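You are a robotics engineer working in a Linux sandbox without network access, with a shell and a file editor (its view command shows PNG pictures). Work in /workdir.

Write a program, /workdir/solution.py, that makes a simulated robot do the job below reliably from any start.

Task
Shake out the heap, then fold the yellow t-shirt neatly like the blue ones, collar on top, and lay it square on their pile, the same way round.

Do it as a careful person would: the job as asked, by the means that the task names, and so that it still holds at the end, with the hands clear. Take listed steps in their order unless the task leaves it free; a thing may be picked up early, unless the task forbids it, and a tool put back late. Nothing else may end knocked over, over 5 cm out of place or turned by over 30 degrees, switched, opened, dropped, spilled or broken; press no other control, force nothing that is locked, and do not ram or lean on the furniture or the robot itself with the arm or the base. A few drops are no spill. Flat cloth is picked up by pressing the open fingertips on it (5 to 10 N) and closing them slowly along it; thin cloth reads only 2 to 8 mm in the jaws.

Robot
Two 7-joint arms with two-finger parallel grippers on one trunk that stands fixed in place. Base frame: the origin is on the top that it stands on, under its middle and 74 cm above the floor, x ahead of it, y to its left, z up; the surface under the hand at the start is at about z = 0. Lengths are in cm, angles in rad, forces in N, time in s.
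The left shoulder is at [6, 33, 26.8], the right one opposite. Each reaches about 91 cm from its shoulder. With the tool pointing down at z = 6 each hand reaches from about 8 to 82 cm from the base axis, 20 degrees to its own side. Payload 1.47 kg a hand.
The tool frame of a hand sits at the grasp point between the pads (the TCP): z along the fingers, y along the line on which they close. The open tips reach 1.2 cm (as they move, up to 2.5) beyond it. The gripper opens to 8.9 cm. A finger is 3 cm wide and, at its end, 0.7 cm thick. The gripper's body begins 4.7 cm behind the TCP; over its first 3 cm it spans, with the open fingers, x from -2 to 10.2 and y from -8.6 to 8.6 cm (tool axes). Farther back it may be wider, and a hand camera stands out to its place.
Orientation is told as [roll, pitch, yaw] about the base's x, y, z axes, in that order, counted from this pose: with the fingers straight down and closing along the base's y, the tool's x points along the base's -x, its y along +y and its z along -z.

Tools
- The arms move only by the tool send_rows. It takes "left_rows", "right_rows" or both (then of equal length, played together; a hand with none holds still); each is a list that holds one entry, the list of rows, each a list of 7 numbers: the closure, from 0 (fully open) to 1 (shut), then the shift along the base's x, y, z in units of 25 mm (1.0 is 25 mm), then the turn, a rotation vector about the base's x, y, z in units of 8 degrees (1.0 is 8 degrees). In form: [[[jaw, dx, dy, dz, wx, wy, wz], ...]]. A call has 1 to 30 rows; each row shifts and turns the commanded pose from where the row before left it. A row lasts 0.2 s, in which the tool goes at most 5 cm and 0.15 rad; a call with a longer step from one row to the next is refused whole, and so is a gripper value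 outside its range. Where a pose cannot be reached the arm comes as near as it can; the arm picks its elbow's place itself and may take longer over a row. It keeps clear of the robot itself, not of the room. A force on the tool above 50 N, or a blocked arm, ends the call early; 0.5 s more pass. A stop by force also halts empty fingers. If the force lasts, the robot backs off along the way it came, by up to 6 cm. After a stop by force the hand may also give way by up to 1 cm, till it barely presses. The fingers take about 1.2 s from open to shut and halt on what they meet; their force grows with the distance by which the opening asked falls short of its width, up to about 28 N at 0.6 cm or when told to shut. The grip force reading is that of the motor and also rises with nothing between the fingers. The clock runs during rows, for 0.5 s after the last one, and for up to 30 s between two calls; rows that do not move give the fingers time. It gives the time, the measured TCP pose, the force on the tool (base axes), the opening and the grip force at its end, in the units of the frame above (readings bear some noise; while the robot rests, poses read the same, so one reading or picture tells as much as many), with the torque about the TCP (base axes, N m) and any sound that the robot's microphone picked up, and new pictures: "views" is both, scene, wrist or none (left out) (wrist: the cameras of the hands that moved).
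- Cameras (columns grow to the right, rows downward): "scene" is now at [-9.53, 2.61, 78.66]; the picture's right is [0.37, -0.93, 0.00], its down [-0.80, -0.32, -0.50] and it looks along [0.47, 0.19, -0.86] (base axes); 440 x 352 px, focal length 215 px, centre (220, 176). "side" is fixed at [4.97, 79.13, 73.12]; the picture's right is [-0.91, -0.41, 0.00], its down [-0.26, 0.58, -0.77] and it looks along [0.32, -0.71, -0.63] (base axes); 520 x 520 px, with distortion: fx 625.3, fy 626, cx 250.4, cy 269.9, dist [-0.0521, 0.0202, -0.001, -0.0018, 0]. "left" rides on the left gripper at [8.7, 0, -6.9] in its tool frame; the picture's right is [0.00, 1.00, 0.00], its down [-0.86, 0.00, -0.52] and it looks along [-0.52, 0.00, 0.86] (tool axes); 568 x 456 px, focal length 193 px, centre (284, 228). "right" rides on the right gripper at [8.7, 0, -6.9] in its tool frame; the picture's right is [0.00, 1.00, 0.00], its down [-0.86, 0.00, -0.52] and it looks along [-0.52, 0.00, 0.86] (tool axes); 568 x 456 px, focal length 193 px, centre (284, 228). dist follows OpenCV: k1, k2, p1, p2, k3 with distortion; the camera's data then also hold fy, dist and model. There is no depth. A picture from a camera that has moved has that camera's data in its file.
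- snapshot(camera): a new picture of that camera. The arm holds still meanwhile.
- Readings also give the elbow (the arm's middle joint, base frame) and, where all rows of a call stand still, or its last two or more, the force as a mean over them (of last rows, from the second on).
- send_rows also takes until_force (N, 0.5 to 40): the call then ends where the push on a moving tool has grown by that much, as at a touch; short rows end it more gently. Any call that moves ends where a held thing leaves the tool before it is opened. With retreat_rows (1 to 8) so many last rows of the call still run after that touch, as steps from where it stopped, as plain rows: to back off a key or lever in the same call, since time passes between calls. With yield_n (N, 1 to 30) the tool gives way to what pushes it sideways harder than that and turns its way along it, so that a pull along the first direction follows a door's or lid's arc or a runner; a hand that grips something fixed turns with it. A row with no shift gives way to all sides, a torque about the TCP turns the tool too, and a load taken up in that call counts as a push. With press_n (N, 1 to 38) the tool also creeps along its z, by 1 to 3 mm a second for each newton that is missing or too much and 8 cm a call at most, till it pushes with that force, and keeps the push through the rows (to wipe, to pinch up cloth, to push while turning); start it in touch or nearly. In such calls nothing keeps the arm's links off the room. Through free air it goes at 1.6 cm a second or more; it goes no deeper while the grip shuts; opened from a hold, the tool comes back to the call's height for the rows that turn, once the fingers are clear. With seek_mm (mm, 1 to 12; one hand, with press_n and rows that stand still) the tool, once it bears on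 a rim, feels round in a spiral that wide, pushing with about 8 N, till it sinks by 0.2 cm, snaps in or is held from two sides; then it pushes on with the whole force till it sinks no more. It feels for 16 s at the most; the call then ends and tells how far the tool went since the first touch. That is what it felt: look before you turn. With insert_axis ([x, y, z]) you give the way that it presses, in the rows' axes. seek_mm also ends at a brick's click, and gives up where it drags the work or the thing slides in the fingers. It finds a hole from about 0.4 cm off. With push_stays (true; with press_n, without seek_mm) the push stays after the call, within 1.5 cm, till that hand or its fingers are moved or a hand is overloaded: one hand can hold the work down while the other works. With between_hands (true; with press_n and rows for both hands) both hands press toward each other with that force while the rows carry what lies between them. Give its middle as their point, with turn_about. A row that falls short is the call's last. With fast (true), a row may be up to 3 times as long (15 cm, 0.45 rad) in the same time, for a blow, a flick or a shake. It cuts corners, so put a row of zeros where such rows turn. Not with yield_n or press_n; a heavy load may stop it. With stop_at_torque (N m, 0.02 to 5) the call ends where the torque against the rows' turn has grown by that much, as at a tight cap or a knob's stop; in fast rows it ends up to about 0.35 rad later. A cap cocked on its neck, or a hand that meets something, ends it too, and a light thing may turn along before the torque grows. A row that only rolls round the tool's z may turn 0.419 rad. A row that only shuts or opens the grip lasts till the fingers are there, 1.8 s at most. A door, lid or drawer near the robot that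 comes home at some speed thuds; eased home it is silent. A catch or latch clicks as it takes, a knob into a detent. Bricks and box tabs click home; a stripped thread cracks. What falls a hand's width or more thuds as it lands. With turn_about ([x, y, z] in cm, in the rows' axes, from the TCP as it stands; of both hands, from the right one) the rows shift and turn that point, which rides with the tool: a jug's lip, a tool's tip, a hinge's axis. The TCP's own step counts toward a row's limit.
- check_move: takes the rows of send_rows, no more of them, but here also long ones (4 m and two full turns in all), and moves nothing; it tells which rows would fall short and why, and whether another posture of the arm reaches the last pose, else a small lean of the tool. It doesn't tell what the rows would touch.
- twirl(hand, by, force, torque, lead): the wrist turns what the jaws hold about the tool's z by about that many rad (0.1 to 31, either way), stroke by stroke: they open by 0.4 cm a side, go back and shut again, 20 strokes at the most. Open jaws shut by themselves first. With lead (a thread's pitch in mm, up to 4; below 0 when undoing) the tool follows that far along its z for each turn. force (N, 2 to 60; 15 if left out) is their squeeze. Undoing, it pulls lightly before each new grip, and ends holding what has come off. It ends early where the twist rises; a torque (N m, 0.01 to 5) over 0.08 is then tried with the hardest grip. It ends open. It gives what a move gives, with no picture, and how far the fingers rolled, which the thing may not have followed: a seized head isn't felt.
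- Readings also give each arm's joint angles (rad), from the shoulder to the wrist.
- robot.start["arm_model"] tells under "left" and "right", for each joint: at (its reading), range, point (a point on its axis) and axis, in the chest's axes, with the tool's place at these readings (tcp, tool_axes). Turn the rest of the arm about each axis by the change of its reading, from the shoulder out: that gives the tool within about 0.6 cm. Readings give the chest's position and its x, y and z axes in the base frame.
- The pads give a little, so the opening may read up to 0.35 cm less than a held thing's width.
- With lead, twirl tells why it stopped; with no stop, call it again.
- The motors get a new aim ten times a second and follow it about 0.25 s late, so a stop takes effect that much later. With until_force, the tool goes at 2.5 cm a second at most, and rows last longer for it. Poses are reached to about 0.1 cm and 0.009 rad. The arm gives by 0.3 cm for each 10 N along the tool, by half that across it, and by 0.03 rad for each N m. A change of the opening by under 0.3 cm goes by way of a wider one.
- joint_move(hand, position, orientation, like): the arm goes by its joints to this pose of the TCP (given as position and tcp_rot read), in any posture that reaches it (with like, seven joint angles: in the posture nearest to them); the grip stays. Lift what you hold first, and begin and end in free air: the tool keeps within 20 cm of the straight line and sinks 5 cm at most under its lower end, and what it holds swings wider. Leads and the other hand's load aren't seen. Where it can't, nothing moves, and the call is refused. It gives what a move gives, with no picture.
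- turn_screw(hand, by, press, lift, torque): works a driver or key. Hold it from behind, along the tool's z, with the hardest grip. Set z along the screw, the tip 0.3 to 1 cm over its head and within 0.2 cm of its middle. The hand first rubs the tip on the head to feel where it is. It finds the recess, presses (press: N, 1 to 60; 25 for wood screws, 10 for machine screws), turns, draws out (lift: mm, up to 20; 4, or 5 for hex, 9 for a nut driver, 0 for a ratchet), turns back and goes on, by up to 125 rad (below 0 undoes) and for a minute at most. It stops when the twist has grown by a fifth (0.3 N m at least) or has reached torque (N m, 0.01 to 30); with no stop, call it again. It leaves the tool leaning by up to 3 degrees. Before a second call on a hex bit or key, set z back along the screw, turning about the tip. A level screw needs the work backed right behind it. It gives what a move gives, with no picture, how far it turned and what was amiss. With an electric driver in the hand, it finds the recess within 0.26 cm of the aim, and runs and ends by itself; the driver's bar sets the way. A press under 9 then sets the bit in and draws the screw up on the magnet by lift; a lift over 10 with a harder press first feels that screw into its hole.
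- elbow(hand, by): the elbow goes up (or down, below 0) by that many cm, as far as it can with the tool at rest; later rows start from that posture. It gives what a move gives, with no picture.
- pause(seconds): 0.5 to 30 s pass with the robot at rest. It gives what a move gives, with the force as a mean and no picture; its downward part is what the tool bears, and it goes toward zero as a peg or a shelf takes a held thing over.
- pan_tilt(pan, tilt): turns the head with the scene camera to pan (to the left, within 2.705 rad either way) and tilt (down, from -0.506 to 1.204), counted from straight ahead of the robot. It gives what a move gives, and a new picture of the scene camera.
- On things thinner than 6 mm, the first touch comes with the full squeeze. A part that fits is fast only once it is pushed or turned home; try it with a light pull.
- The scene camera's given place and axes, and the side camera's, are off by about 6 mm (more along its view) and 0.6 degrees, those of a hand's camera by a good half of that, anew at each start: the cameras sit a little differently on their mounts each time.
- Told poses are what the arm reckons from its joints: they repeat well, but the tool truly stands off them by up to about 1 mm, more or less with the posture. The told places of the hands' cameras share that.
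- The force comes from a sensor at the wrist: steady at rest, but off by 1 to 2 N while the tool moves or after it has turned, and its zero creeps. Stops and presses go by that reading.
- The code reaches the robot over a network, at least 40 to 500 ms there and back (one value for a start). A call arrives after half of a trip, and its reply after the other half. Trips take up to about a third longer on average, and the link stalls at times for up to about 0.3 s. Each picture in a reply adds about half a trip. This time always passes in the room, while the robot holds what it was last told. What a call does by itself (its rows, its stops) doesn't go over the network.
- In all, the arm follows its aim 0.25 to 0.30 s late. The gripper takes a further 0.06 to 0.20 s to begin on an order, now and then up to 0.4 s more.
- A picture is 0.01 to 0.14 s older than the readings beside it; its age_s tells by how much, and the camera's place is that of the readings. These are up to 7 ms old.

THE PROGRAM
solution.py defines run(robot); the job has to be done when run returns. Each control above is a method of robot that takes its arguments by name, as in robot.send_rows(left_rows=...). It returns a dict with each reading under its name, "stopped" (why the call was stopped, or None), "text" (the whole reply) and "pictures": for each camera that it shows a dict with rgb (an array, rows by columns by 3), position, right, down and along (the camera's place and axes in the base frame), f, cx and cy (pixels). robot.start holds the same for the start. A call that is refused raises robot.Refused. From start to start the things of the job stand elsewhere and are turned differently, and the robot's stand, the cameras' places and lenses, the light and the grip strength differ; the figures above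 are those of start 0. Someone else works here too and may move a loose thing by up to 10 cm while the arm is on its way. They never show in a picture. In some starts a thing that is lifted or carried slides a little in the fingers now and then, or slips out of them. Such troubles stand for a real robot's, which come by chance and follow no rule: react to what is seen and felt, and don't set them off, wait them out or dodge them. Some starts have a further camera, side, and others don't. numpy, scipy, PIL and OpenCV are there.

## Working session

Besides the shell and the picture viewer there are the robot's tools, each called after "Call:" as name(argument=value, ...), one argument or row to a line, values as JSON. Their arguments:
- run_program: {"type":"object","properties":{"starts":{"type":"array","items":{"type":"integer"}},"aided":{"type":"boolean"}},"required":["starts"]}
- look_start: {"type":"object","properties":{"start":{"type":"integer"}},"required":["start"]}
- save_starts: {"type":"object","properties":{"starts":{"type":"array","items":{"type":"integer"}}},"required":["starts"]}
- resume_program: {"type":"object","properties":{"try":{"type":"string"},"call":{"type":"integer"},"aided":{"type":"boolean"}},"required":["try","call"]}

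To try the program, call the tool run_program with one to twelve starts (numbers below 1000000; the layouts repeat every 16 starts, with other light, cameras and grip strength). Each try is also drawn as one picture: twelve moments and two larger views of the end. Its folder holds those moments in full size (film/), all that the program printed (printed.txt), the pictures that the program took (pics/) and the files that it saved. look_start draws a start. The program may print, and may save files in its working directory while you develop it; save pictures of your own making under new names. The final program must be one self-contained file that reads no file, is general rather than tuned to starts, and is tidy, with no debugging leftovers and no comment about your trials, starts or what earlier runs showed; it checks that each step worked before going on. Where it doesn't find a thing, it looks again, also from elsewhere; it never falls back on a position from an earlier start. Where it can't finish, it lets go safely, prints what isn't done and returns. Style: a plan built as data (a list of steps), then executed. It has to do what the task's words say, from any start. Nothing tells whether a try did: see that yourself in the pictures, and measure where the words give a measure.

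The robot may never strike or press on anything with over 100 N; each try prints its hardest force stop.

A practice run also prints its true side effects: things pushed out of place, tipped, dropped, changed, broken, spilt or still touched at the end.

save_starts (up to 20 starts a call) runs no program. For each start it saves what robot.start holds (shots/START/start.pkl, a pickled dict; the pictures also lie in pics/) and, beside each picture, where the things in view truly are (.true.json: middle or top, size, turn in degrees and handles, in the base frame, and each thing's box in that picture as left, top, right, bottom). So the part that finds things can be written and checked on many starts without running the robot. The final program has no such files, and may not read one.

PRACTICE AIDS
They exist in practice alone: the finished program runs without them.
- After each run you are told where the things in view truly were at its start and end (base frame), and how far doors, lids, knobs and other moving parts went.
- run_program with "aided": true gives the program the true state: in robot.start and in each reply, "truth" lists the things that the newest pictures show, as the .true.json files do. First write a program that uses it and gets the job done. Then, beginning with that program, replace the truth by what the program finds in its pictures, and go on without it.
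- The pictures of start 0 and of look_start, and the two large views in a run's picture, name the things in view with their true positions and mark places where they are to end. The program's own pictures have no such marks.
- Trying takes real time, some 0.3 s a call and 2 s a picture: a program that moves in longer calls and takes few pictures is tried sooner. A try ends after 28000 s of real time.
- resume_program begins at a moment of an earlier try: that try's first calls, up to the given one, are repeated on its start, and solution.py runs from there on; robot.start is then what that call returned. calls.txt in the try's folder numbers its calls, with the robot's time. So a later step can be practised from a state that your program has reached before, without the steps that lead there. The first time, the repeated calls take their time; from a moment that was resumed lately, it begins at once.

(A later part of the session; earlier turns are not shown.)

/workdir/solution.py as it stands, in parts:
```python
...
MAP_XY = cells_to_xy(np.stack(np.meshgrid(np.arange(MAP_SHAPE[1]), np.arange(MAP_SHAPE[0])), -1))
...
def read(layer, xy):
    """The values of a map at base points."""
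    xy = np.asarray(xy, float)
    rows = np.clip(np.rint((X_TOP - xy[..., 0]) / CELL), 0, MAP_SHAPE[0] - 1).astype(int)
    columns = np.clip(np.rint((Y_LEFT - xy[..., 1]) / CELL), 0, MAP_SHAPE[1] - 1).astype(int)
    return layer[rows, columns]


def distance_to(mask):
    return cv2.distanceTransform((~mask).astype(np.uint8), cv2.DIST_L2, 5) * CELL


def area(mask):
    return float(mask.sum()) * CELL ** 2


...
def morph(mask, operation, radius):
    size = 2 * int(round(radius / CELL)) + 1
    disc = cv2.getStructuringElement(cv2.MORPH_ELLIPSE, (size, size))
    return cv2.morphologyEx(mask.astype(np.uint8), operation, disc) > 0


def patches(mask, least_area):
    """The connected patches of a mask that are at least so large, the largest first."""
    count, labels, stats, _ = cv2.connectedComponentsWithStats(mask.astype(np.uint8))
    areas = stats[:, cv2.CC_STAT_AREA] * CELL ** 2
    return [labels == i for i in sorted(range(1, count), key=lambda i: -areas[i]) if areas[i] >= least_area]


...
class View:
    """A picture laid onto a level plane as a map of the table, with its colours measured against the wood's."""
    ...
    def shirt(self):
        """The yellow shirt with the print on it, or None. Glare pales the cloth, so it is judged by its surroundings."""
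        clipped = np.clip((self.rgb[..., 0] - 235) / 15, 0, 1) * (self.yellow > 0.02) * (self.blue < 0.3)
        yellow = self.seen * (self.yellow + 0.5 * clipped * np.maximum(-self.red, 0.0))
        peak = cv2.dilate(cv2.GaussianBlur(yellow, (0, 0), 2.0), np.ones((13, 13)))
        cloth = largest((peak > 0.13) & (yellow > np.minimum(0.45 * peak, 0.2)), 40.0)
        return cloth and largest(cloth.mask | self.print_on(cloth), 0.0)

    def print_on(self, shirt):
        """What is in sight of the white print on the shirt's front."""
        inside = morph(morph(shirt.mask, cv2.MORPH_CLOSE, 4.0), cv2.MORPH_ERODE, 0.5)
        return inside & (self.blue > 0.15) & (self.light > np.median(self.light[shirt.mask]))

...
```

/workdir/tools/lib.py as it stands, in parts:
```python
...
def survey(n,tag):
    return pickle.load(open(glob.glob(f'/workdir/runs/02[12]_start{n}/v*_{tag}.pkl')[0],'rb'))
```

```bash
cd /workdir; ls runs/041_start65 runs/041_start65/pics | head -80 | tr '\n' ' '; grep -v '  [TB] ' runs/041_start65/log.txt | cut -c1-130 | head -75
```

```text
runs/041_start65: calls.txt film film.png log.txt pics printed.txt solution.py state013.pkl state033.pkl state055.pkl state064.pkl state066.pkl state070.pkl state081.pkl state083.pkl state084.pkl state092.pkl state101.pkl state115.pkl state128.pkl v001_pile.jpg v001_pile.pkl v002_survey.jpg v002_survey.pkl v003_heap.jpg v003_heap.pkl v004_heap.jpg v004_heap.pkl v005_heap.jpg v005_heap.pkl v006_heap.jpg v006_heap.pkl v007_line.jpg v007_line.pkl v008_diag.jpg v008_diag.pkl v009_sleeves.jpg v009_sleeves.pkl v010_open.jpg v010_open.pkl v011_flat.jpg v011_flat.pkl  runs/041_start65/pics: 000_left.json 000_left.png 000_right.json 000_right.png 000_scene.json 000_scene.png 000_side.json 000_side.png 003_left.json 003_left.png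 007_left.json 007_left.png 011_left.json 011_left.png 015_left.json 015_left.png 018_left.json 018_left.png 020_left.json 020_left.png 024_left.json 024_left.png 028_left.json 028_left.png 032_left.json 032_left.png 037_left.json 037_left.png 047_left.json 047_left.png 051_left.json 051_left.png 055_left.json 055_left.png 058_left.json VARIANT {'stop': 'fold in the right side', 'first': 0.6, 'id': 65} 15:46:43
STEP look over the table @0 r0
  #1 r5 t6.4  L[22.6 6.8 44.5] F[0.4 0.6 0.0] o8.87 j 0.5 -0.6 0.9 ez53 R[32.1 -35.1 40.7] F[0.1 -0.2 -0.1] o8.87 j -0.1 -0.7 0.6 
  #3 r14 t11.6  L[9.9 79.3 47.6] F[0.5 0.7 0.2] o8.87 j 0.8 -1.0 -0.8 ez44 R[32.1 -17.8 40.6] F[0.1 -0.7 0.1] o8.87 j -0.0 -0.6 1.
  #4 r18 t15.1  L[9.9 79.3 47.5] F[0.4 0.8 0.1] o8.87 j -1.4 0.1 -1.6 ez56 R[32.1 -17.8 40.6] F[0.2 -0.5 0.0] o8.87 j -0.0 -0.6 1.
UNWIND left [-1.36  0.08 -0.27  1.23  0.23  1.83 -1.57] [0.08 0.01 0.08] 
  #6 r24 t19.8  L[19.8 10.0 50.5] F[0.6 0.6 0.2] o8.87 j -0.9 -1.2 -0.1 ez42 R[32.1 -31.8 40.6] F[0.2 -0.1 0.2] o8.87 j -0.1 -0.7 
  #7 r27 t22.2  L[19.8 10.1 50.5] F[0.4 0.9 0.2] o8.87 j 0.9 -0.6 1.0 ez54 R[32.1 -31.8 40.6] F[0.3 -0.3 0.0] o8.87 j -0.1 -0.7 0.
elbow left 1.81
  #9 r35 t27.1  L[37.2 76.4 46.4] F[0.4 0.8 0.4] o8.87 j 1.2 -1.0 -0.4 ez45 R[32.1 -17.9 40.6] F[0.3 -0.5 0.2] o8.87 j -0.0 -0.6 1
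  #10 r39 t30.5  L[37.1 76.4 46.5] F[0.6 0.6 0.4] o8.87 j -1.0 0.1 -1.0 ez55 R[32.1 -17.9 40.6] F[0.6 -0.4 0.2] o8.87 j -0.0 -0.6 
UNWIND left [-0.96  0.12 -0.07  1.28  0.19  1.55 -1.02] [-0.02 -0.05  0.05] 
  #12 r44 t33.8  L[13.9 59.4 46.5] F[0.5 0.6 0.1] o8.87 j -1.1 -0.6 -1.2 ez54 R[32.1 -17.9 40.6] F[0.4 -0.3 0.4] o8.87 j -0.0 -0.6
pile <12.8 61.6 -22.3deg 28.2x23.1> <12.7 61.6 -23.2deg 23.3x20.5>
table 69.25 11.75 28.75 <42.0 9.8 -2.0deg 48.5x35.4> <12.7 61.6 -23.2deg 24.3x21.5>
STEP have the pile out of the way @13 r46
STEP pick up the heap @13 r46
  #14 r50 t37.2  L[3.0 85.2 44.4] F[0.6 0.8 0.1] o8.87 j -1.3 0.3 -1.8 ez53 R[32.1 -17.9 40.6] F[0.5 -0.4 0.1] o8.87 j -0.0 -0.6 1
  #16 r57 t42.1  L[27.5 15.0 44.5] F[0.2 0.6 0.1] o8.87 j -1.0 -1.3 -0.3 ez40 R[32.1 -26.9 40.6] F[0.4 -0.2 0.0] o8.87 j -0.1 -0.7
  #17 r58 t44.1  L[27.5 15.1 44.5] F[0.3 0.8 0.2] o8.87 j 0.3 -0.7 0.6 ez52 R[32.1 -26.9 40.6] F[0.4 -0.2 -0.1] o8.87 j -0.1 -0.7 
elbow left 1.59
  #19 r64 t48.5  L[15.3 68.0 47.4] F[0.3 0.7 0.2] o8.87 j 0.3 -0.9 -0.6 ez47 R[32.1 -17.9 40.6] F[0.5 -0.3 0.0] o8.87 j -0.0 -0.6 
  #20 r66 t50.3  L[15.3 68.0 47.4] F[0.5 0.8 0.1] o8.87 j -0.6 -0.4 -1.2 ez56 R[32.1 -17.9 40.6] F[0.3 -0.2 0.0] o8.87 j -0.0 -0.6
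elbow left 1.29
  #22 r73 t55.0  L[22.3 4.5 50.4] F[0.4 0.7 0.1] o8.87 j -0.6 -1.0 0.2 ez46 R[32.1 -37.5 40.6] F[0.4 -0.3 -0.1] o8.87 j -0.1 -0.7 
  #23 r75 t56.9  L[22.3 4.5 50.4] F[0.4 0.8 0.1] o8.87 j 0.5 -0.5 0.9 ez55 R[32.1 -37.5 40.6] F[0.3 -0.2 0.0] o8.87 j -0.1 -0.7 0.
elbow left 1.42
  #25 r79 t59.2  L[22.3 4.5 50.4] F[0.4 0.8 0.2] o8.87 j 0.5 -0.5 0.9 ez55 R[32.1 -17.9 40.6] F[0.2 -0.6 -0.1] o8.87 j -0.0 -0.6 1
  #26 r85 t65.0  L[29.2 81.3 15.4] F[0.5 0.6 -0.1] o4.25 j 1.0 -0.7 0.1 ez48 R[32.1 -17.8 40.6] F[0.5 -0.2 -0.1] o8.87 j -0.0 -0.6
  #27 r87 t66.8  L[29.3 81.3 15.4] F[0.6 0.8 0.1] o4.25 j 1.8 -0.3 -0.4 ez53 R[32.1 -17.8 40.6] F[0.4 -0.4 0.0] o8.87 j -0.0 -0.6 
elbow left 0.73
  #29 r90 t68.5  L[29.3 81.3 4.6] F[0.4 0.8 0.0] o4.25 j 1.6 -0.5 -0.2 ez50 R[32.1 -17.8 40.6] F[0.3 -0.5 0.1] o8.87 j -0.0 -0.6 1
  #30 r92 t69.9  L[29.3 81.4 2.4] F[-1.4 -2.1 7.9] o4.28 j 1.6 -0.6 -0.2 ez49 R[32.1 -17.8 40.6] F[0.4 -0.2 0.0] o8.87 j -0.0 -0.6
  #31 r96 t72.6 stopped in row 4 (left hand): the held thing left the tool; the commanded pose is now the measured one L[29.5 81.4
off left [0.21 0.  ] [29.4 81.4 -0.1] stopped in row 4 (left hand): the held thing left the tool; the commanded pose is now the me
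SETBACK pick up the heap stopped in row 4 (left hand): the held thing left the tool; the commanded pose is now the measured one
  #32 r97 t73.9  L[29.5 81.5 2.5] F[0.3 0.8 0.0] o6.26 j 1.6 -0.6 -0.2 ez49 R[32.1 -17.8 40.6] F[0.4 0.0 -0.1] o8.87 j -0.0 -0.6 1
  #33 r99 t75.4  L[29.5 81.4 20.4] F[0.3 0.5 -0.6] o6.26 j 1.5 -0.3 -0.3 ez54 R[32.1 -17.8 40.6] F[0.5 0.0 -0.1] o8.87 j -0.0 -0.6
STEP pick up the heap @33 r99
  #34 r101 t78.4  L[5.7 83.7 44.4] F[0.4 0.5 0.0] o8.87 j 1.0 -0.2 -1.6 ez54 R[32.1 -17.8 40.6] F[0.5 -0.3 0.0] o8.87 j -0.0 -0.6 
  #35 r106 t83.2  L[5.5 83.5 44.4] F[0.3 0.7 0.0] o8.87 j -1.6 0.2 -1.7 ez54 R[32.1 -17.8 40.6] F[0.2 -0.2 -0.1] o8.87 j -0.0 -0.6
UNWIND left [-1.58  0.21 -0.12  1.16  0.23  1.79 -1.66] [-0.   -0.02 -0.01] 
  #37 r113 t88.1  L[27.5 15.0 44.6] F[0.5 0.8 0.1] o8.87 j -1.4 -1.4 -0.6 ez36 R[32.1 -26.8 40.6] F[0.3 -0.1 -0.1] o8.87 j -0.1 -0
  #38 r117 t92.3  L[27.5 15.0 44.4] F[0.4 0.7 0.1] o8.87 j 0.9 -0.7 0.8 ez53 R[32.1 -26.8 40.6] F[0.1 -0.1 -0.1] o8.87 j -0.1 -0.7
UNWIND left [ 0.92 -0.7  -0.05  2.05 -0.19  1.66  0.85] [ 0.01  0.   -0.04] 
  #40 r122 t96.4  L[10.7 83.1 47.3] F[0.2 0.9 0.1] o8.87 j 1.0 -1.1 -0.8 ez43 R[32.1 -17.9 40.6] F[0.1 -0.1 -0.2] o8.87 j -0.0 -0.
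  #41 r127 t100.1  L[10.8 83.1 47.4] F[0.3 0.9 0.2] o8.87 j -1.5 0.2 -1.5 ez54 R[32.1 -17.9 40.6] F[0.3 -0.1 -0.1] o8.87 j -0.0 -0
UNWIND left [-1.5   0.21 -0.1   1.07  0.23  1.83 -1.54] [ 0.    0.04 -0.01] 
  #43 r132 t102.8  L[27.4 50.0 44.3] F[0.2 0.8 0.2] o8.87 j -1.4 -0.8 -1.1 ez51 R[32.1 -17.9 40.6] F[0.1 -0.1 -0.1] o8.87 j -0.0 -
  #45 r137 t106.6  L[10.9 86.4 47.5] F[0.4 1.0 0.2] o8.87 j -1.5 0.2 -1.5 ez54 R[32.1 -17.9 40.6] F[0.1 -0.2 -0.1] o8.87 j -0.0 -0
  #47 r145 t112.7  L[27.5 -15.0 44.4] F[0.6 0.7 0.0] o8.87 j -1.1 -1.0 0.6 ez45 R[32.1 -56.8 40.6] F[0.2 0.0 -0.1] o8.87 j -0.2 -0
  #48 r152 t117.3  L[27.6 -15.0 44.5] F[0.3 0.9 0.3] o8.87 j 1.5 0.2 1.2 ez55 R[32.1 -56.8 40.6] F[0.1 0.0 -0.3] o8.87 j -0.2 -0.4
UNWIND left [ 1.48  0.2  -0.3   1.2  -0.13  1.67  1.17] [0.06 0.04 0.04] 
  #50 r157 t122.7  L[32.0 69.9 40.5] F[0.4 0.7 0.1] o8.87 j 1.2 -1.1 0.5 ez43 R[32.1 -56.8 40.6] F[0.0 -0.3 -0.2] o8.87 j -0.2 -0.
  #51 r162 t126.7  L[32.0 70.0 40.5] F[0.3 0.7 0.2] o8.87 j -0.9 -0.1 -0.3 ez56 R[32.1 -56.8 40.6] F[0.1 -0.2 0.0] o8.87 j -0.2 -0
UNWIND left [-0.86 -0.05 -0.09  1.59 -0.    1.61 -0.25] [-0.03 -0.05  0.03] 
  #52 r166 t130.7  L[32.0 70.0 40.5] F[0.3 0.8 0.2] o8.87 j -0.9 -0.1 -0.3 ez56 R[38.1 11.1 15.6] F[0.4 -0.4 -0.5] o4.25 j 0.5 0.4
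hover right 12.375 0.0
SETBACK pick up the heap the shirt is no longer where it was seen
  #54 r169 t132.4  L[32.0 70.0 40.5] F[0.2 0.6 0.1] o8.87 j -0.9 -0.1 -0.3 ez56 R[38.1 11.1 15.6] F[0.1 -0.2 0.0] o6.26 j 0.5 0.4 
  #55 r170 t133.5  L[32.0 70.0 40.5] F[0.4 0.6 0.1] o8.87 j -0.9 -0.1 -0.3 ez56 R[38.1 11.1 20.6] F[-0.6 -0.7 -0.4] o6.26 j 0.5 0.
STEP pick up the heap @55 r170
  #56 r175 t137.8  L[22.7 7.6 44.4] F[0.4 0.8 0.1] o8.87 j -0.5 -1.1 0.2 ez44 R[32.1 -34.1 40.7] F[0.0 -0.3 0.0] o8.67 j 0.0 -0.7 
  #57 r178 t139.7  L[22.8 7.6 44.4] F[0.5 0.7 0.2] o8.87 j 0.6 -0.6 0.9 ez53 R[32.1 -34.1 40.7] F[0.1 -0.2 0.2] o8.67 j 0.0 -0.7 0
elbow left 1.34
  #59 r183 t144.2  L[32.0 70.0 40.4] F[0.3 1.0 0.1] o8.87 j 0.7 -0.4 0.1 ez54 R[32.1 -34.1 40.7] F[0.2 -0.1 0.0] o8.67 j 0.0 -0.7 
  #60 r188 t148.1  L[32.0 69.9 40.4] F[0.3 0.7 0.3] o8.87 j 0.7 -0.4 0.1 ez54 R[38.6 8.8 15.7] F[-0.2 -0.2 -0.4] o4.22 j 0.5 0.3 0
hover right 5.0 0.0
  #62 r202 t150.4  L[32.0 69.9 40.4] F[0.5 0.6 0.2] o8.87 j 0.7 -0.4 0.1 ez54 R[38.7 9.0 4.9] F[0.3 0.0 0.6] o4.25 j 0.5 0.5 0.5 e
  #63 r218 t151.8  L[32.0 69.9 40.5] F[0.4 0.6 0.1] o8.87 j 0.7 -0.4 0.1 ez54 R[38.8 9.2 3.1] F[-1.6 -2.3 14.3] o4.35 j 0.5 0.5 0.
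  #64 r269 t155.7  L[32.0 69.9 40.4] F[0.3 0.6 0.2] o8.87 j 0.7 -0.4 0.1 ez54 R[38.9 9.2 3.4] F[0.5 0.4 8.9] o0.85 j 0.5 0.5 0.5 e
STEP shake it out @64 r269
  #65 r311 t160.2  L[32.0 69.9 40.4] F[0.4 0.6 0.2] o8.87 j 0.7 -0.4 0.1 ez54 R[32.6 30.5 60.4] F[-0.2 -0.3 -1.0] o0.71 j 0.9 0.4 
  #66 r333 t162.6  L[32.0 69.9 40.5] F[0.5 0.6 0.4] o8.87 j 0.7 -0.4 0.1 ez54 R[32.6 30.5 60.4] F[-0.3 -0.2 -1.1] o0.71 j 0.9 0.4 
STEP trail it on the table @66 r333
```

```bash
cd /workdir; cat > /tmp/v65.py <<'E'
import sys,os,json,glob,pickle
sys.path.insert(0,'/workdir'); os.makedirs('/tmp/fake',exist_ok=True); os.chdir('/tmp/fake')
import solution as S, numpy as np
from PIL import Image,ImageDraw
d='/workdir/runs/041_start65/pics/'
fs=sorted(glob.glob(d+'*_left.png'))[:12]
sheet=Image.new('RGB',(4*470,3*380))
for i,f in enumerate(fs):
    im=Image.open(f).convert('RGB').resize((470,378)); ImageDraw.Draw(im).text((3,3),f[-12:],fill='white'); sheet.paste(im,(i%4*470,i//4*380))
sheet.save('/workdir/view/a.png')
print(open(d+'003_left.json').read()[:600])
E
python3 /tmp/v65.py; ls runs/041_start65/pics | grep png | tr '\n' ' '
```

```text
{"position": [29.66, 6.72, 53.08], "right": [-0.0036, -1.0, -0.0005], "down": [-0.9419, 0.0033, 0.3361], "along": [-0.3361, 0.0017, -0.9419], "f": 192.9, "cx": 284.0, "cy": 228.0, "age_s": 0.044}
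000_left.png 000_right.png 000_scene.png 000_side.png 003_left.png 007_left.png 011_left.png 015_left.png 018_left.png 020_left.png 024_left.png 028_left.png 032_left.png 037_left.png 047_left.png 051_left.png 055_left.png 058_left.png 060_left.png 064_left.png 070_right.png 076_left.png 080_right.png 093_left.png 096_left.png 100_right.png 111_left.png 113_left.png 128_left.png 130_left.png 133_left.png 146_left.png 149_left.png 162_left.png 
```

View /workdir/view/a.png

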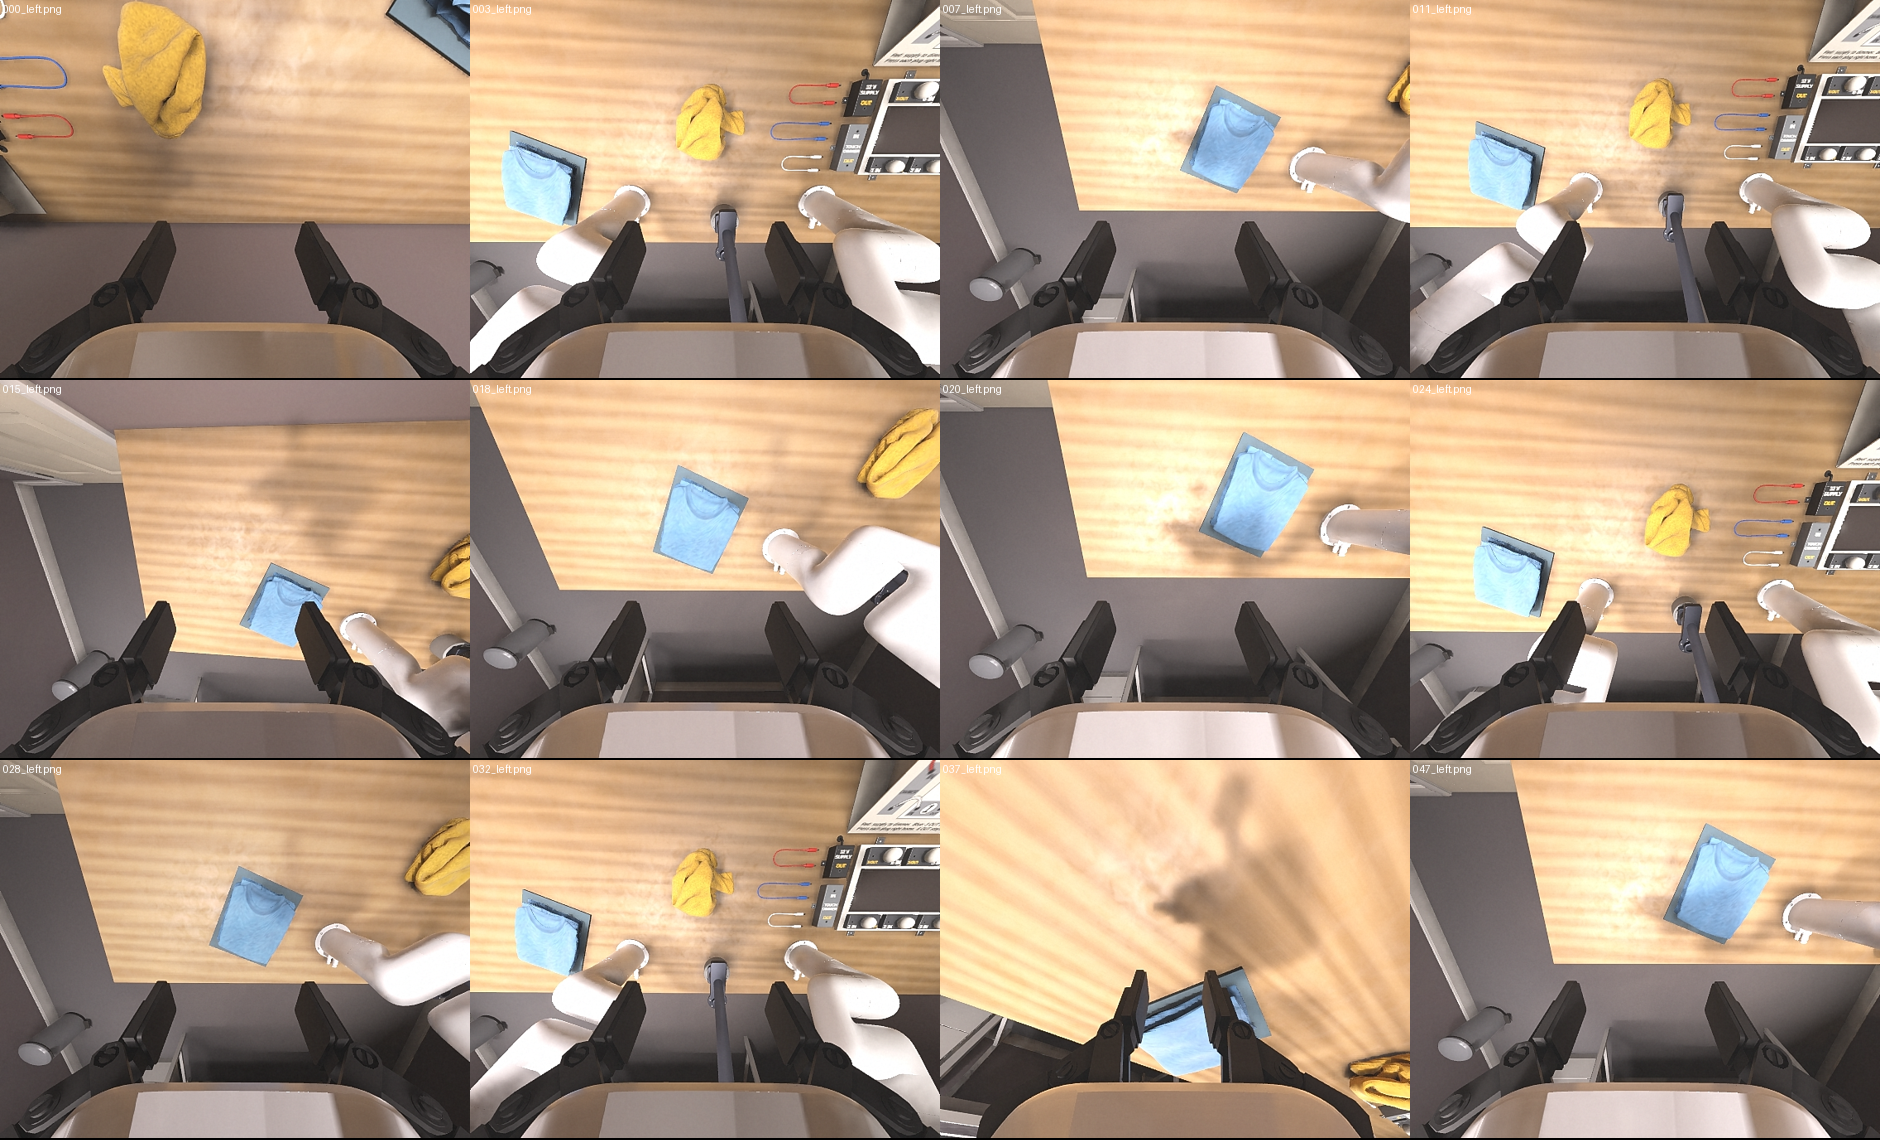

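```bash
cd /workdir; cat > /tmp/v65b.py <<'E'
import sys,os,json,glob,pickle
sys.path.insert(0,'/workdir'); os.makedirs('/tmp/fake',exist_ok=True); os.chdir('/tmp/fake')
import solution as S, numpy as np, cv2
from PIL import Image,ImageDraw
def load(f):
    p=json.load(open(f[:-4]+'.json')); p['rgb']=np.array(Image.open(f).convert('RGB')); return p
d='/workdir/runs/041_start65/pics/'
tiles=[]
for n in ('003','007','018','020','024','032'):
    v=S.View(load(d+n+'_left.png'),0.5)
    clipped=np.clip((v.rgb[...,0]-235)/15,0,1)*(v.yellow>0.02)*(v.blue<0.3)
    y=v.seen*(v.yellow+0.5*clipped*np.maximum(-v.red,0))
    peak=cv2.dilate(cv2.GaussianBlur(y,(0,0),2.0),np.ones((13,13)))
    m=(peak>0.13)&(y>np.minimum(0.45*peak,0.2))
    for p in S.patches(S.morph(S.morph(m,cv2.MORPH_CLOSE,0.5),cv2.MORPH_OPEN,0.25),20):
        print(n,S.MAP_XY[p].mean(0).round(),round(S.area(p)),'y',np.percentile(y[p],[25,50,90]).round(2),'yel',np.median(v.yellow[p]).round(2),'blue',np.median(v.blue[p]).round(2),'red',np.median(v.red[p]).round(2),'rgb',np.median(v.rgb[p],0),'wood',np.median(v.rgb[v.table],0))
    im=np.clip(v.rgb,0,255).astype(np.uint8); im[~v.seen]//=3
    g=np.repeat(np.clip(y*400+40,0,255).astype(np.uint8)[...,None],3,2); g[m&~S.morph(m,cv2.MORPH_ERODE,0.25)]=(255,0,0)
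    tiles.append(np.vstack([im,g]))
Image.fromarray(np.vstack([np.hstack(tiles[:3]),np.hstack(tiles[3:])])).resize((1710,1260)).save('/workdir/view/a.png')
E
timeout 200 python3 /tmp/v65b.py
```

```text
003 [18. 79.] 378 y [0.11 0.14 0.19] yel 0.09 blue 0.07 red -0.1 rgb [254.73145 234.97412 181.125  ] wood [217.82227 185.84375 145.1084 ]
003 [31.  6.] 298 y [0.4  0.5  0.65] yel 0.49 blue -0.42 red -0.05 rgb [252.51367 220.98438 106.19287] wood [217.82227 185.84375 145.1084 ]
003 [26. 44.] 48 y [0.11 0.12 0.13] yel 0.07 blue 0.1 red -0.1 rgb [254.90625 235.96875 186.68164] wood [217.82227 185.84375 145.1084 ]
003 [ 7. 46.] 36 y [0.1  0.12 0.14] yel 0.07 blue 0.08 red -0.09 rgb [254.84375 233.45166 183.     ] wood [217.82227 185.84375 145.1084 ]
003 [38. 59.] 32 y [0.1  0.12 0.13] yel 0.08 blue 0.05 red -0.08 rgb [254.7539  230.625   177.75195] wood [217.82227 185.84375 145.1084 ]
007 [28. 10.] 44 y [0.3  0.36 0.46] yel 0.36 blue -0.57 red 0.13 rgb [218.82227 165.78711  81.9707 ] wood [250.38281 204.14453 164.81836]
018 [31.  3.] 322 y [0.36 0.43 0.56] yel 0.43 blue -0.44 red 0.01 rgb [252.84961 211.37256 103.5    ] wood [242.1416  203.33252 157.375  ]
024 [24. 71.] 1001 y [0.11 0.14 0.19] yel 0.08 blue 0.1 red -0.12 rgb [254.78516 241.40771 188.125  ] wood [229.625   194.66016 151.26611]
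024 [31.  6.] 289 y [0.39 0.47 0.62] yel 0.46 blue -0.44 red -0.03 rgb [252.5625  217.51855 104.25586] wood [229.625   194.66016 151.26611]
024 [13. 43.] 79 y [0.09 0.12 0.16] yel 0.07 blue 0.1 red -0.11 rgb [254.89453 238.5625  188.01562] wood [229.625   194.66016 151.26611]
032 [14. 84.] 517 y [0.09 0.12 0.16] yel 0.08 blue 0.05 red -0.08 rgb [254.78516 229.375   176.4336 ] wood [214.83398 182.1875  142.97119]
032 [31.  7.] 297 y [0.4  0.49 0.62] yel 0.48 blue -0.43 red -0.03 rgb [251.91113 215.29297 103.64844] wood [214.83398 182.1875  142.97119]
```

View /workdir/view/a.png

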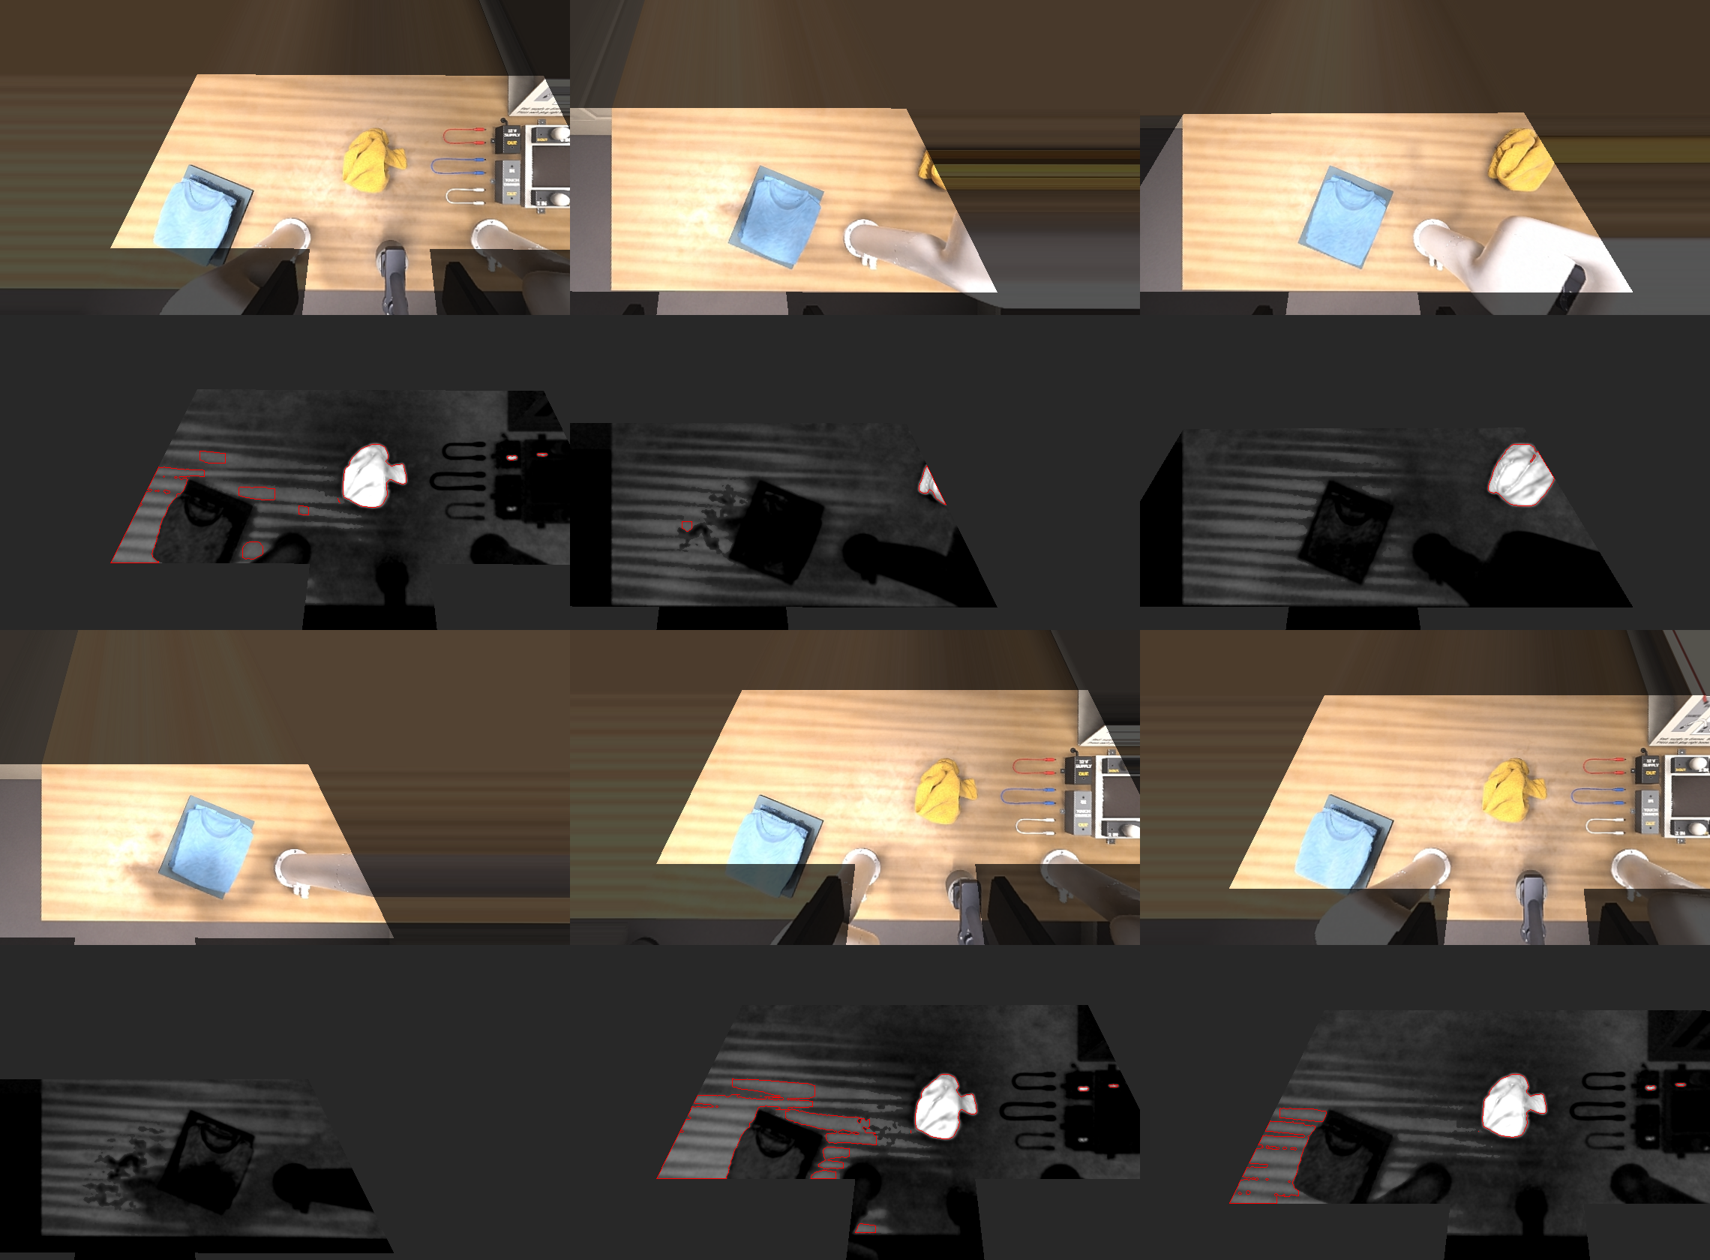

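```bash
cd /workdir; cat > /tmp/st.py <<'E'
import sys,os,json,glob,pickle
sys.path.insert(0,'/workdir'); os.makedirs('/tmp/fake',exist_ok=True); os.chdir('/tmp/fake')
import solution as S, numpy as np, cv2
for d in sorted(glob.glob('/workdir/runs/0[23][0-9]_start*')+glob.glob('/workdir/runs/041_start*')):
    if not any(k in d for k in('026','029','031','039','041')): continue
    out=[]
    for tag,z in (('flat',0.5),('load',6.8)):
        fs=sorted(glob.glob(d+f'/v*_{tag}.pkl'))
        if not fs: continue
        for f in ([fs[-1]] if tag=='flat' else [fs[0],fs[-1]]):
            v=S.View(pickle.load(open(f,'rb'))[0],z); s=v.shirt()
            if s is None: out.append(f'{tag} none'); continue
            m=S.morph(s.mask,cv2.MORPH_ERODE,0.75)&(S.distance_to(v.print_on(s))>1.0)
            out.append(f"{tag} W{np.median(v.rgb[v.table],0).astype(int)} S{np.median(v.rgb[m],0).astype(int)} y{np.percentile(v.yellow[m],[3,50]).round(2)} b{np.percentile(v.blue[m],[50,97]).round(2)}")
    if out: print(d[-11:],' | '.join(out).replace('  ',' '))
E
timeout 300 python3 /tmp/st.py | cut -c1-260
```

```text
/026_start0 flat W[164 135 89] S[188 152 63] y[0.45 0.49] b[-0.52 -0.44]
026_start10 flat W[186 155 93] S[205 169 70] y[0.4 0.49] b[-0.5 -0.38]
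026_start12 flat W[201 176 125] S[218 184 88] y[0.27 0.49] b[-0.53 -0.26]
026_start13 flat W[193 163 101] S[210 175 74] y[0.29 0.48] b[-0.51 -0.28] | load W[182 154 111] S[206 172 74] y[0.33 0.48] b[-0.52 -0.34] | load W[214 182 135] S[254 233 149] y[0.15 0.2 ] b[-0.09 0.09]
026_start14 flat W[210 179 115] S[235 195 85] y[0.29 0.46] b[-0.48 -0.24] | load W[218 182 130] S[250 211 96] y[0.33 0.45] b[-0.45 -0.19] | load W[214 179 128] S[253 232 142] y[0.16 0.22] b[-0.09 0.09]
/026_start3 flat W[198 160 97] S[218 172 74] y[0.23 0.44] b[-0.46 -0.21] | load W[182 145 99] S[208 164 70] y[0.27 0.46] b[-0.48 -0.27] | load W[223 181 126] S[253 223 137] y[0.14 0.2 ] b[-0.07 0.1 ]
/026_start4 flat W[141 132 99] S[163 149 73] y[0.44 0.48] b[-0.51 -0.45] | load W[136 127 106] S[161 147 73] y[0.41 0.48] b[-0.52 -0.45] | load W[156 146 120] S[199 189 100] y[0.37 0.45] b[-0.44 -0.37]
/026_start6 flat W[178 143 88] S[202 156 67] y[0.41 0.48] b[-0.52 -0.46] | load W[166 133 98] S[189 146 63] y[0.42 0.48] b[-0.54 -0.48] | load W[198 159 115] S[248 204 94] y[0.4 0.46] b[-0.43 -0.29]
/026_start7 flat W[197 169 124] S[229 195 94] y[0.33 0.46] b[-0.47 -0.33] | load W[173 147 116] S[207 176 88] y[0.31 0.43] b[-0.45 -0.33] | load W[212 182 142] S[253 223 122] y[0.34 0.39] b[-0.36 -0.23]
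/026_start9 flat W[205 173 107] S[226 189 82] y[0.3 0.48] b[-0.5 -0.27] | load W[206 171 126] S[220 179 78] y[0.42 0.49] b[-0.56 -0.45] | load W[219 187 138] S[252 235 150] y[0.14 0.23] b[-0.09 0.08]
029_start16 flat W[181 153 102] S[201 168 76] y[0.35 0.48] b[-0.52 -0.35]
029_start17 flat W[185 151 95] S[205 164 72] y[0.43 0.48] b[-0.51 -0.44]
029_start18 flat W[172 135 80] S[187 143 59] y[0.44 0.49] b[-0.52 -0.44]
029_start19 flat W[184 145 87] S[212 165 66] y[0.38 0.49] b[-0.5 -0.35]
029_start20 flat W[139 127 84] S[154 137 63] y[0.44 0.48] b[-0.53 -0.46] | load W[139 128 101] S[163 146 69] y[0.43 0.48] b[-0.53 -0.47] | load W[158 147 116] S[204 189 106] y[0.24 0.35] b[-0.36 -0.23]
029_start21 flat W[150 129 85] S[174 143 63] y[0.44 0.48] b[-0.52 -0.47] | load W[148 127 97] S[183 152 68] y[0.44 0.5 ] b[-0.53 -0.48] | load W[158 135 102] S[207 180 84] y[0.45 0.49] b[-0.48 -0.44]
029_start22 flat W[174 156 98] S[192 167 71] y[0.24 0.49] b[-0.53 -0.23] | load W[172 155 112] S[198 173 74] y[0.36 0.51] b[-0.54 -0.38] | load W[177 157 118] S[231 211 138] y[0.1 0.15] b[-0.11 -0.02]
029_start23 flat W[142 120 81] S[170 139 59] y[0.44 0.48] b[-0.53 -0.48] | load W[158 133 98] S[195 161 69] y[0.42 0.5 ] b[-0.53 -0.47] | load W[148 125 91] S[193 165 73] y[0.44 0.5 ] b[-0.51 -0.45]
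029_start24 flat W[154 126 81] S[171 135 58] y[0.45 0.5 ] b[-0.54 -0.48] | load W[135 109 81] S[156 124 53] y[0.43 0.5 ] b[-0.54 -0.46] | load W[153 125 94] S[192 157 85] y[0.24 0.32] b[-0.32 -0.22]
029_start27 flat W[151 126 75] S[168 136 58] y[0.44 0.48] b[-0.52 -0.45] | load W[164 137 101] S[187 152 66] y[0.43 0.48] b[-0.54 -0.48] | load W[158 132 98] S[210 181 91] y[0.28 0.39] b[-0.38 -0.25]
029_start29 flat W[196 164 107] S[222 183 78] y[0.34 0.48] b[-0.5 -0.31] | load W[167 138 100] S[192 158 68] y[0.35 0.48] b[-0.52 -0.36] | load W[180 150 109] S[230 193 104] y[0.2 0.31] b[-0.32 -0.18]
031_start32 flat W[145 124 86] S[167 137 62] y[0.44 0.48] b[-0.53 -0.48] | load W[146 125 97] S[184 153 70] y[0.42 0.48] b[-0.52 -0.47] | load W[161 138 107] S[209 181 91] y[0.38 0.44] b[-0.42 -0.37]
031_start33 flat W[209 175 110] S[232 191 81] y[0.29 0.47] b[-0.5 -0.25]
031_start34 flat W[153 127 80] S[177 141 61] y[0.43 0.48] b[-0.51 -0.46] | load W[152 125 93] S[181 146 63] y[0.43 0.49] b[-0.53 -0.48] | load W[165 136 99] S[216 183 85] y[0.37 0.46] b[-0.44 -0.33]
031_start35 flat W[183 153 96] S[203 165 75] y[0.44 0.48] b[-0.51 -0.46] | load W[165 138 105] S[195 160 73] y[0.41 0.48] b[-0.51 -0.46] | load W[164 136 101] S[215 183 87] y[0.39 0.45] b[-0.45 -0.38]
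031_start36 flat W[160 139 92] S[182 152 70] y[0.44 0.47] b[-0.52 -0.48] | load W[140 123 94] S[170 142 65] y[0.43 0.47] b[-0.53 -0.49] | load W[140 123 94] S[170 142 65] y[0.43 0.47] b[-0.53 -0.49]
031_start39 flat W[168 139 90] S[191 156 68] y[0.43 0.49] b[-0.5 -0.42] | load W[169 139 104] S[205 169 76] y[0.42 0.48] b[-0.5 -0.41] | load W[182 150 112] S[232 194 101] y[0.26 0.37] b[-0.37 -0.25]
031_start40 flat W[178 142 90] S[206 161 63] y[0.46 0.51] b[-0.53 -0.48] | load W[181 143 98] S[213 168 67] y[0.45 0.51] b[-0.53 -0.46] | load W[179 143 98] S[226 184 82] y[0.35 0.43] b[-0.41 -0.32]
031_start41 flat W[179 152 101] S[196 165 73] y[0.41 0.49] b[-0.5 -0.38] | load W[184 156 119] S[215 183 83] y[0.39 0.49] b[-0.51 -0.39] | load W[184 156 119] S[215 183 83] y[0.39 0.49] b[-0.51 -0.39]
031_start42 flat W[155 128 81] S[175 143 62] y[0.43 0.49] b[-0.51 -0.4 ]
031_start44 flat W[193 178 127] S[215 192 93] y[0.27 0.46] b[-0.5 -0.29] | load W[207 189 151] S[236 211 107] y[0.26 0.44] b[-0.47 -0.22] | load W[207 192 157] S[250 234 160] y[0.13 0.18] b[-0.16 -0.06]
031_start46 flat W[172 135 81] S[199 152 61] y[0.44 0.49] b[-0.52 -0.42] | load W[166 128 88] S[203 158 64] y[0.43 0.49] b[-0.51 -0.41] | load W[191 148 102] S[243 193 90] y[0.29 0.41] b[-0.38 -0.2 ]
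031_start47 flat W[140 123 90] S[162 138 64] y[0.45 0.49] b[-0.52 -0.47]
039_start48 flat W[149 120 78] S[173 134 55] y[0.44 0.49] b[-0.53 -0.47]
039_start49 flat W[154 135 86] S[176 149 65] y[0.44 0.48] b[-0.52 -0.47] | load W[145 127 94] S[173 147 65] y[0.44 0.48] b[-0.53 -0.47] | load W[164 144 107] S[214 191 92] y[0.33 0.44] b[-0.43 -0.32]
039_start50 flat W[159 134 89] S[181 148 68] y[0.44 0.48] b[-0.51 -0.44] | load W[153 128 99] S[182 149 69] y[0.43 0.48] b[-0.53 -0.45] | load W[175 146 113] S[232 198 105] y[0.28 0.4 ] b[-0.39 -0.26]
039_start51 flat W[180 149 92] S[202 165 70] y[0.44 0.49] b[-0.51 -0.45] | load W[153 126 91] S[179 147 62] y[0.44 0.5 ] b[-0.52 -0.47] | load W[188 155 111] S[239 202 98] y[0.28 0.41] b[-0.39 -0.23]
039_start52 flat W[177 154 105] S[200 169 79] y[0.43 0.47] b[-0.52 -0.45] | load W[173 152 118] S[198 167 78] y[0.41 0.47] b[-0.54 -0.47] | load W[187 164 126] S[238 212 105] y[0.39 0.45] b[-0.45 -0.37]
039_start53 flat W[189 158 99] S[204 168 74] y[0.25 0.48] b[-0.5 -0.25] | load W[182 153 112] S[204 168 75] y[0.31 0.49] b[-0.52 -0.33] | load W[209 178 136] S[245 219 154] y[0.1 0.15] b[-0.07 0.07]
039_start54 flat W[149 122 83] S[174 135 61] y[0.45 0.49] b[-0.55 -0.49] | load W[161 131 101] S[195 153 70] y[0.43 0.48] b[-0.54 -0.46] | load W[139 113 86] S[187 155 73] y[0.45 0.48] b[-0.47 -0.43]
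039_start55 flat W[180 149 99] S[204 165 75] y[0.32 0.47] b[-0.49 -0.33] | load W[169 138 105] S[201 163 75] y[0.36 0.47] b[-0.5 -0.39] | load W[186 154 118] S[242 200 120] y[0.19 0.25] b[-0.27 -0.15]
039_start56 flat W[175 145 96] S[194 157 69] y[0.4 0.48] b[-0.54 -0.41] | load W[182 151 113] S[209 171 77] y[0.36 0.47] b[-0.52 -0.37] | load W[200 169 129] S[251 212 124] y[0.22 0.27] b[-0.27 -0.15]
039_start57 flat W[183 159 108] S[201 173 77] y[0.36 0.49] b[-0.51 -0.35] | load W[186 161 123] S[210 181 83] y[0.38 0.48] b[-0.51 -0.4 ] | load W[177 155 118] S[227 198 111] y[0.22 0.31] b[-0.32 -0.2 ]
039_start58 flat W[177 143 88] S[193 155 68] y[0.37 0.49] b[-0.52 -0.36] | load W[155 127 94] S[184 148 66] y[0.39 0.49] b[-0.52 -0.38] | load W[166 132 100] S[225 189 124] y[0.11 0.17] b[-0.13 -0.01]
039_start60 flat W[195 153 98] S[216 166 70] y[0.45 0.49] b[-0.53 -0.46] | load W[200 158 114] S[238 187 80] y[0.44 0.49] b[-0.52 -0.47] | load W[216 173 127] S[254 218 119] y[0.3 0.34] b[-0.22 -0.11]
041_start64 flat W[169 141 98] S[189 154 70] y[0.45 0.49] b[-0.53 -0.47]
041_start65 flat W[234 190 121] S[251 205 93] y[0.43 0.49] b[-0.5 -0.28]
041_start66 flat W[192 164 108] S[217 183 80] y[0.36 0.48] b[-0.49 -0.33]
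041_start72 flat W[189 159 107] S[205 166 76] y[0.29 0.5 ] b[-0.54 -0.3 ]
041_start76 flat W[190 157 104] S[208 168 74] y[0.43 0.49] b[-0.54 -0.43]
041_start80 flat W[189 169 119] S[211 181 95] y[0.2 0.37] b[-0.4 -0.17]
041_start88 flat W[138 110 66] S[150 115 45] y[0.41 0.5 ] b[-0.55 -0.41]
041_start92 flat W[154 129 83] S[168 138 56] y[0.26 0.5 ] b[-0.55 -0.25]
```

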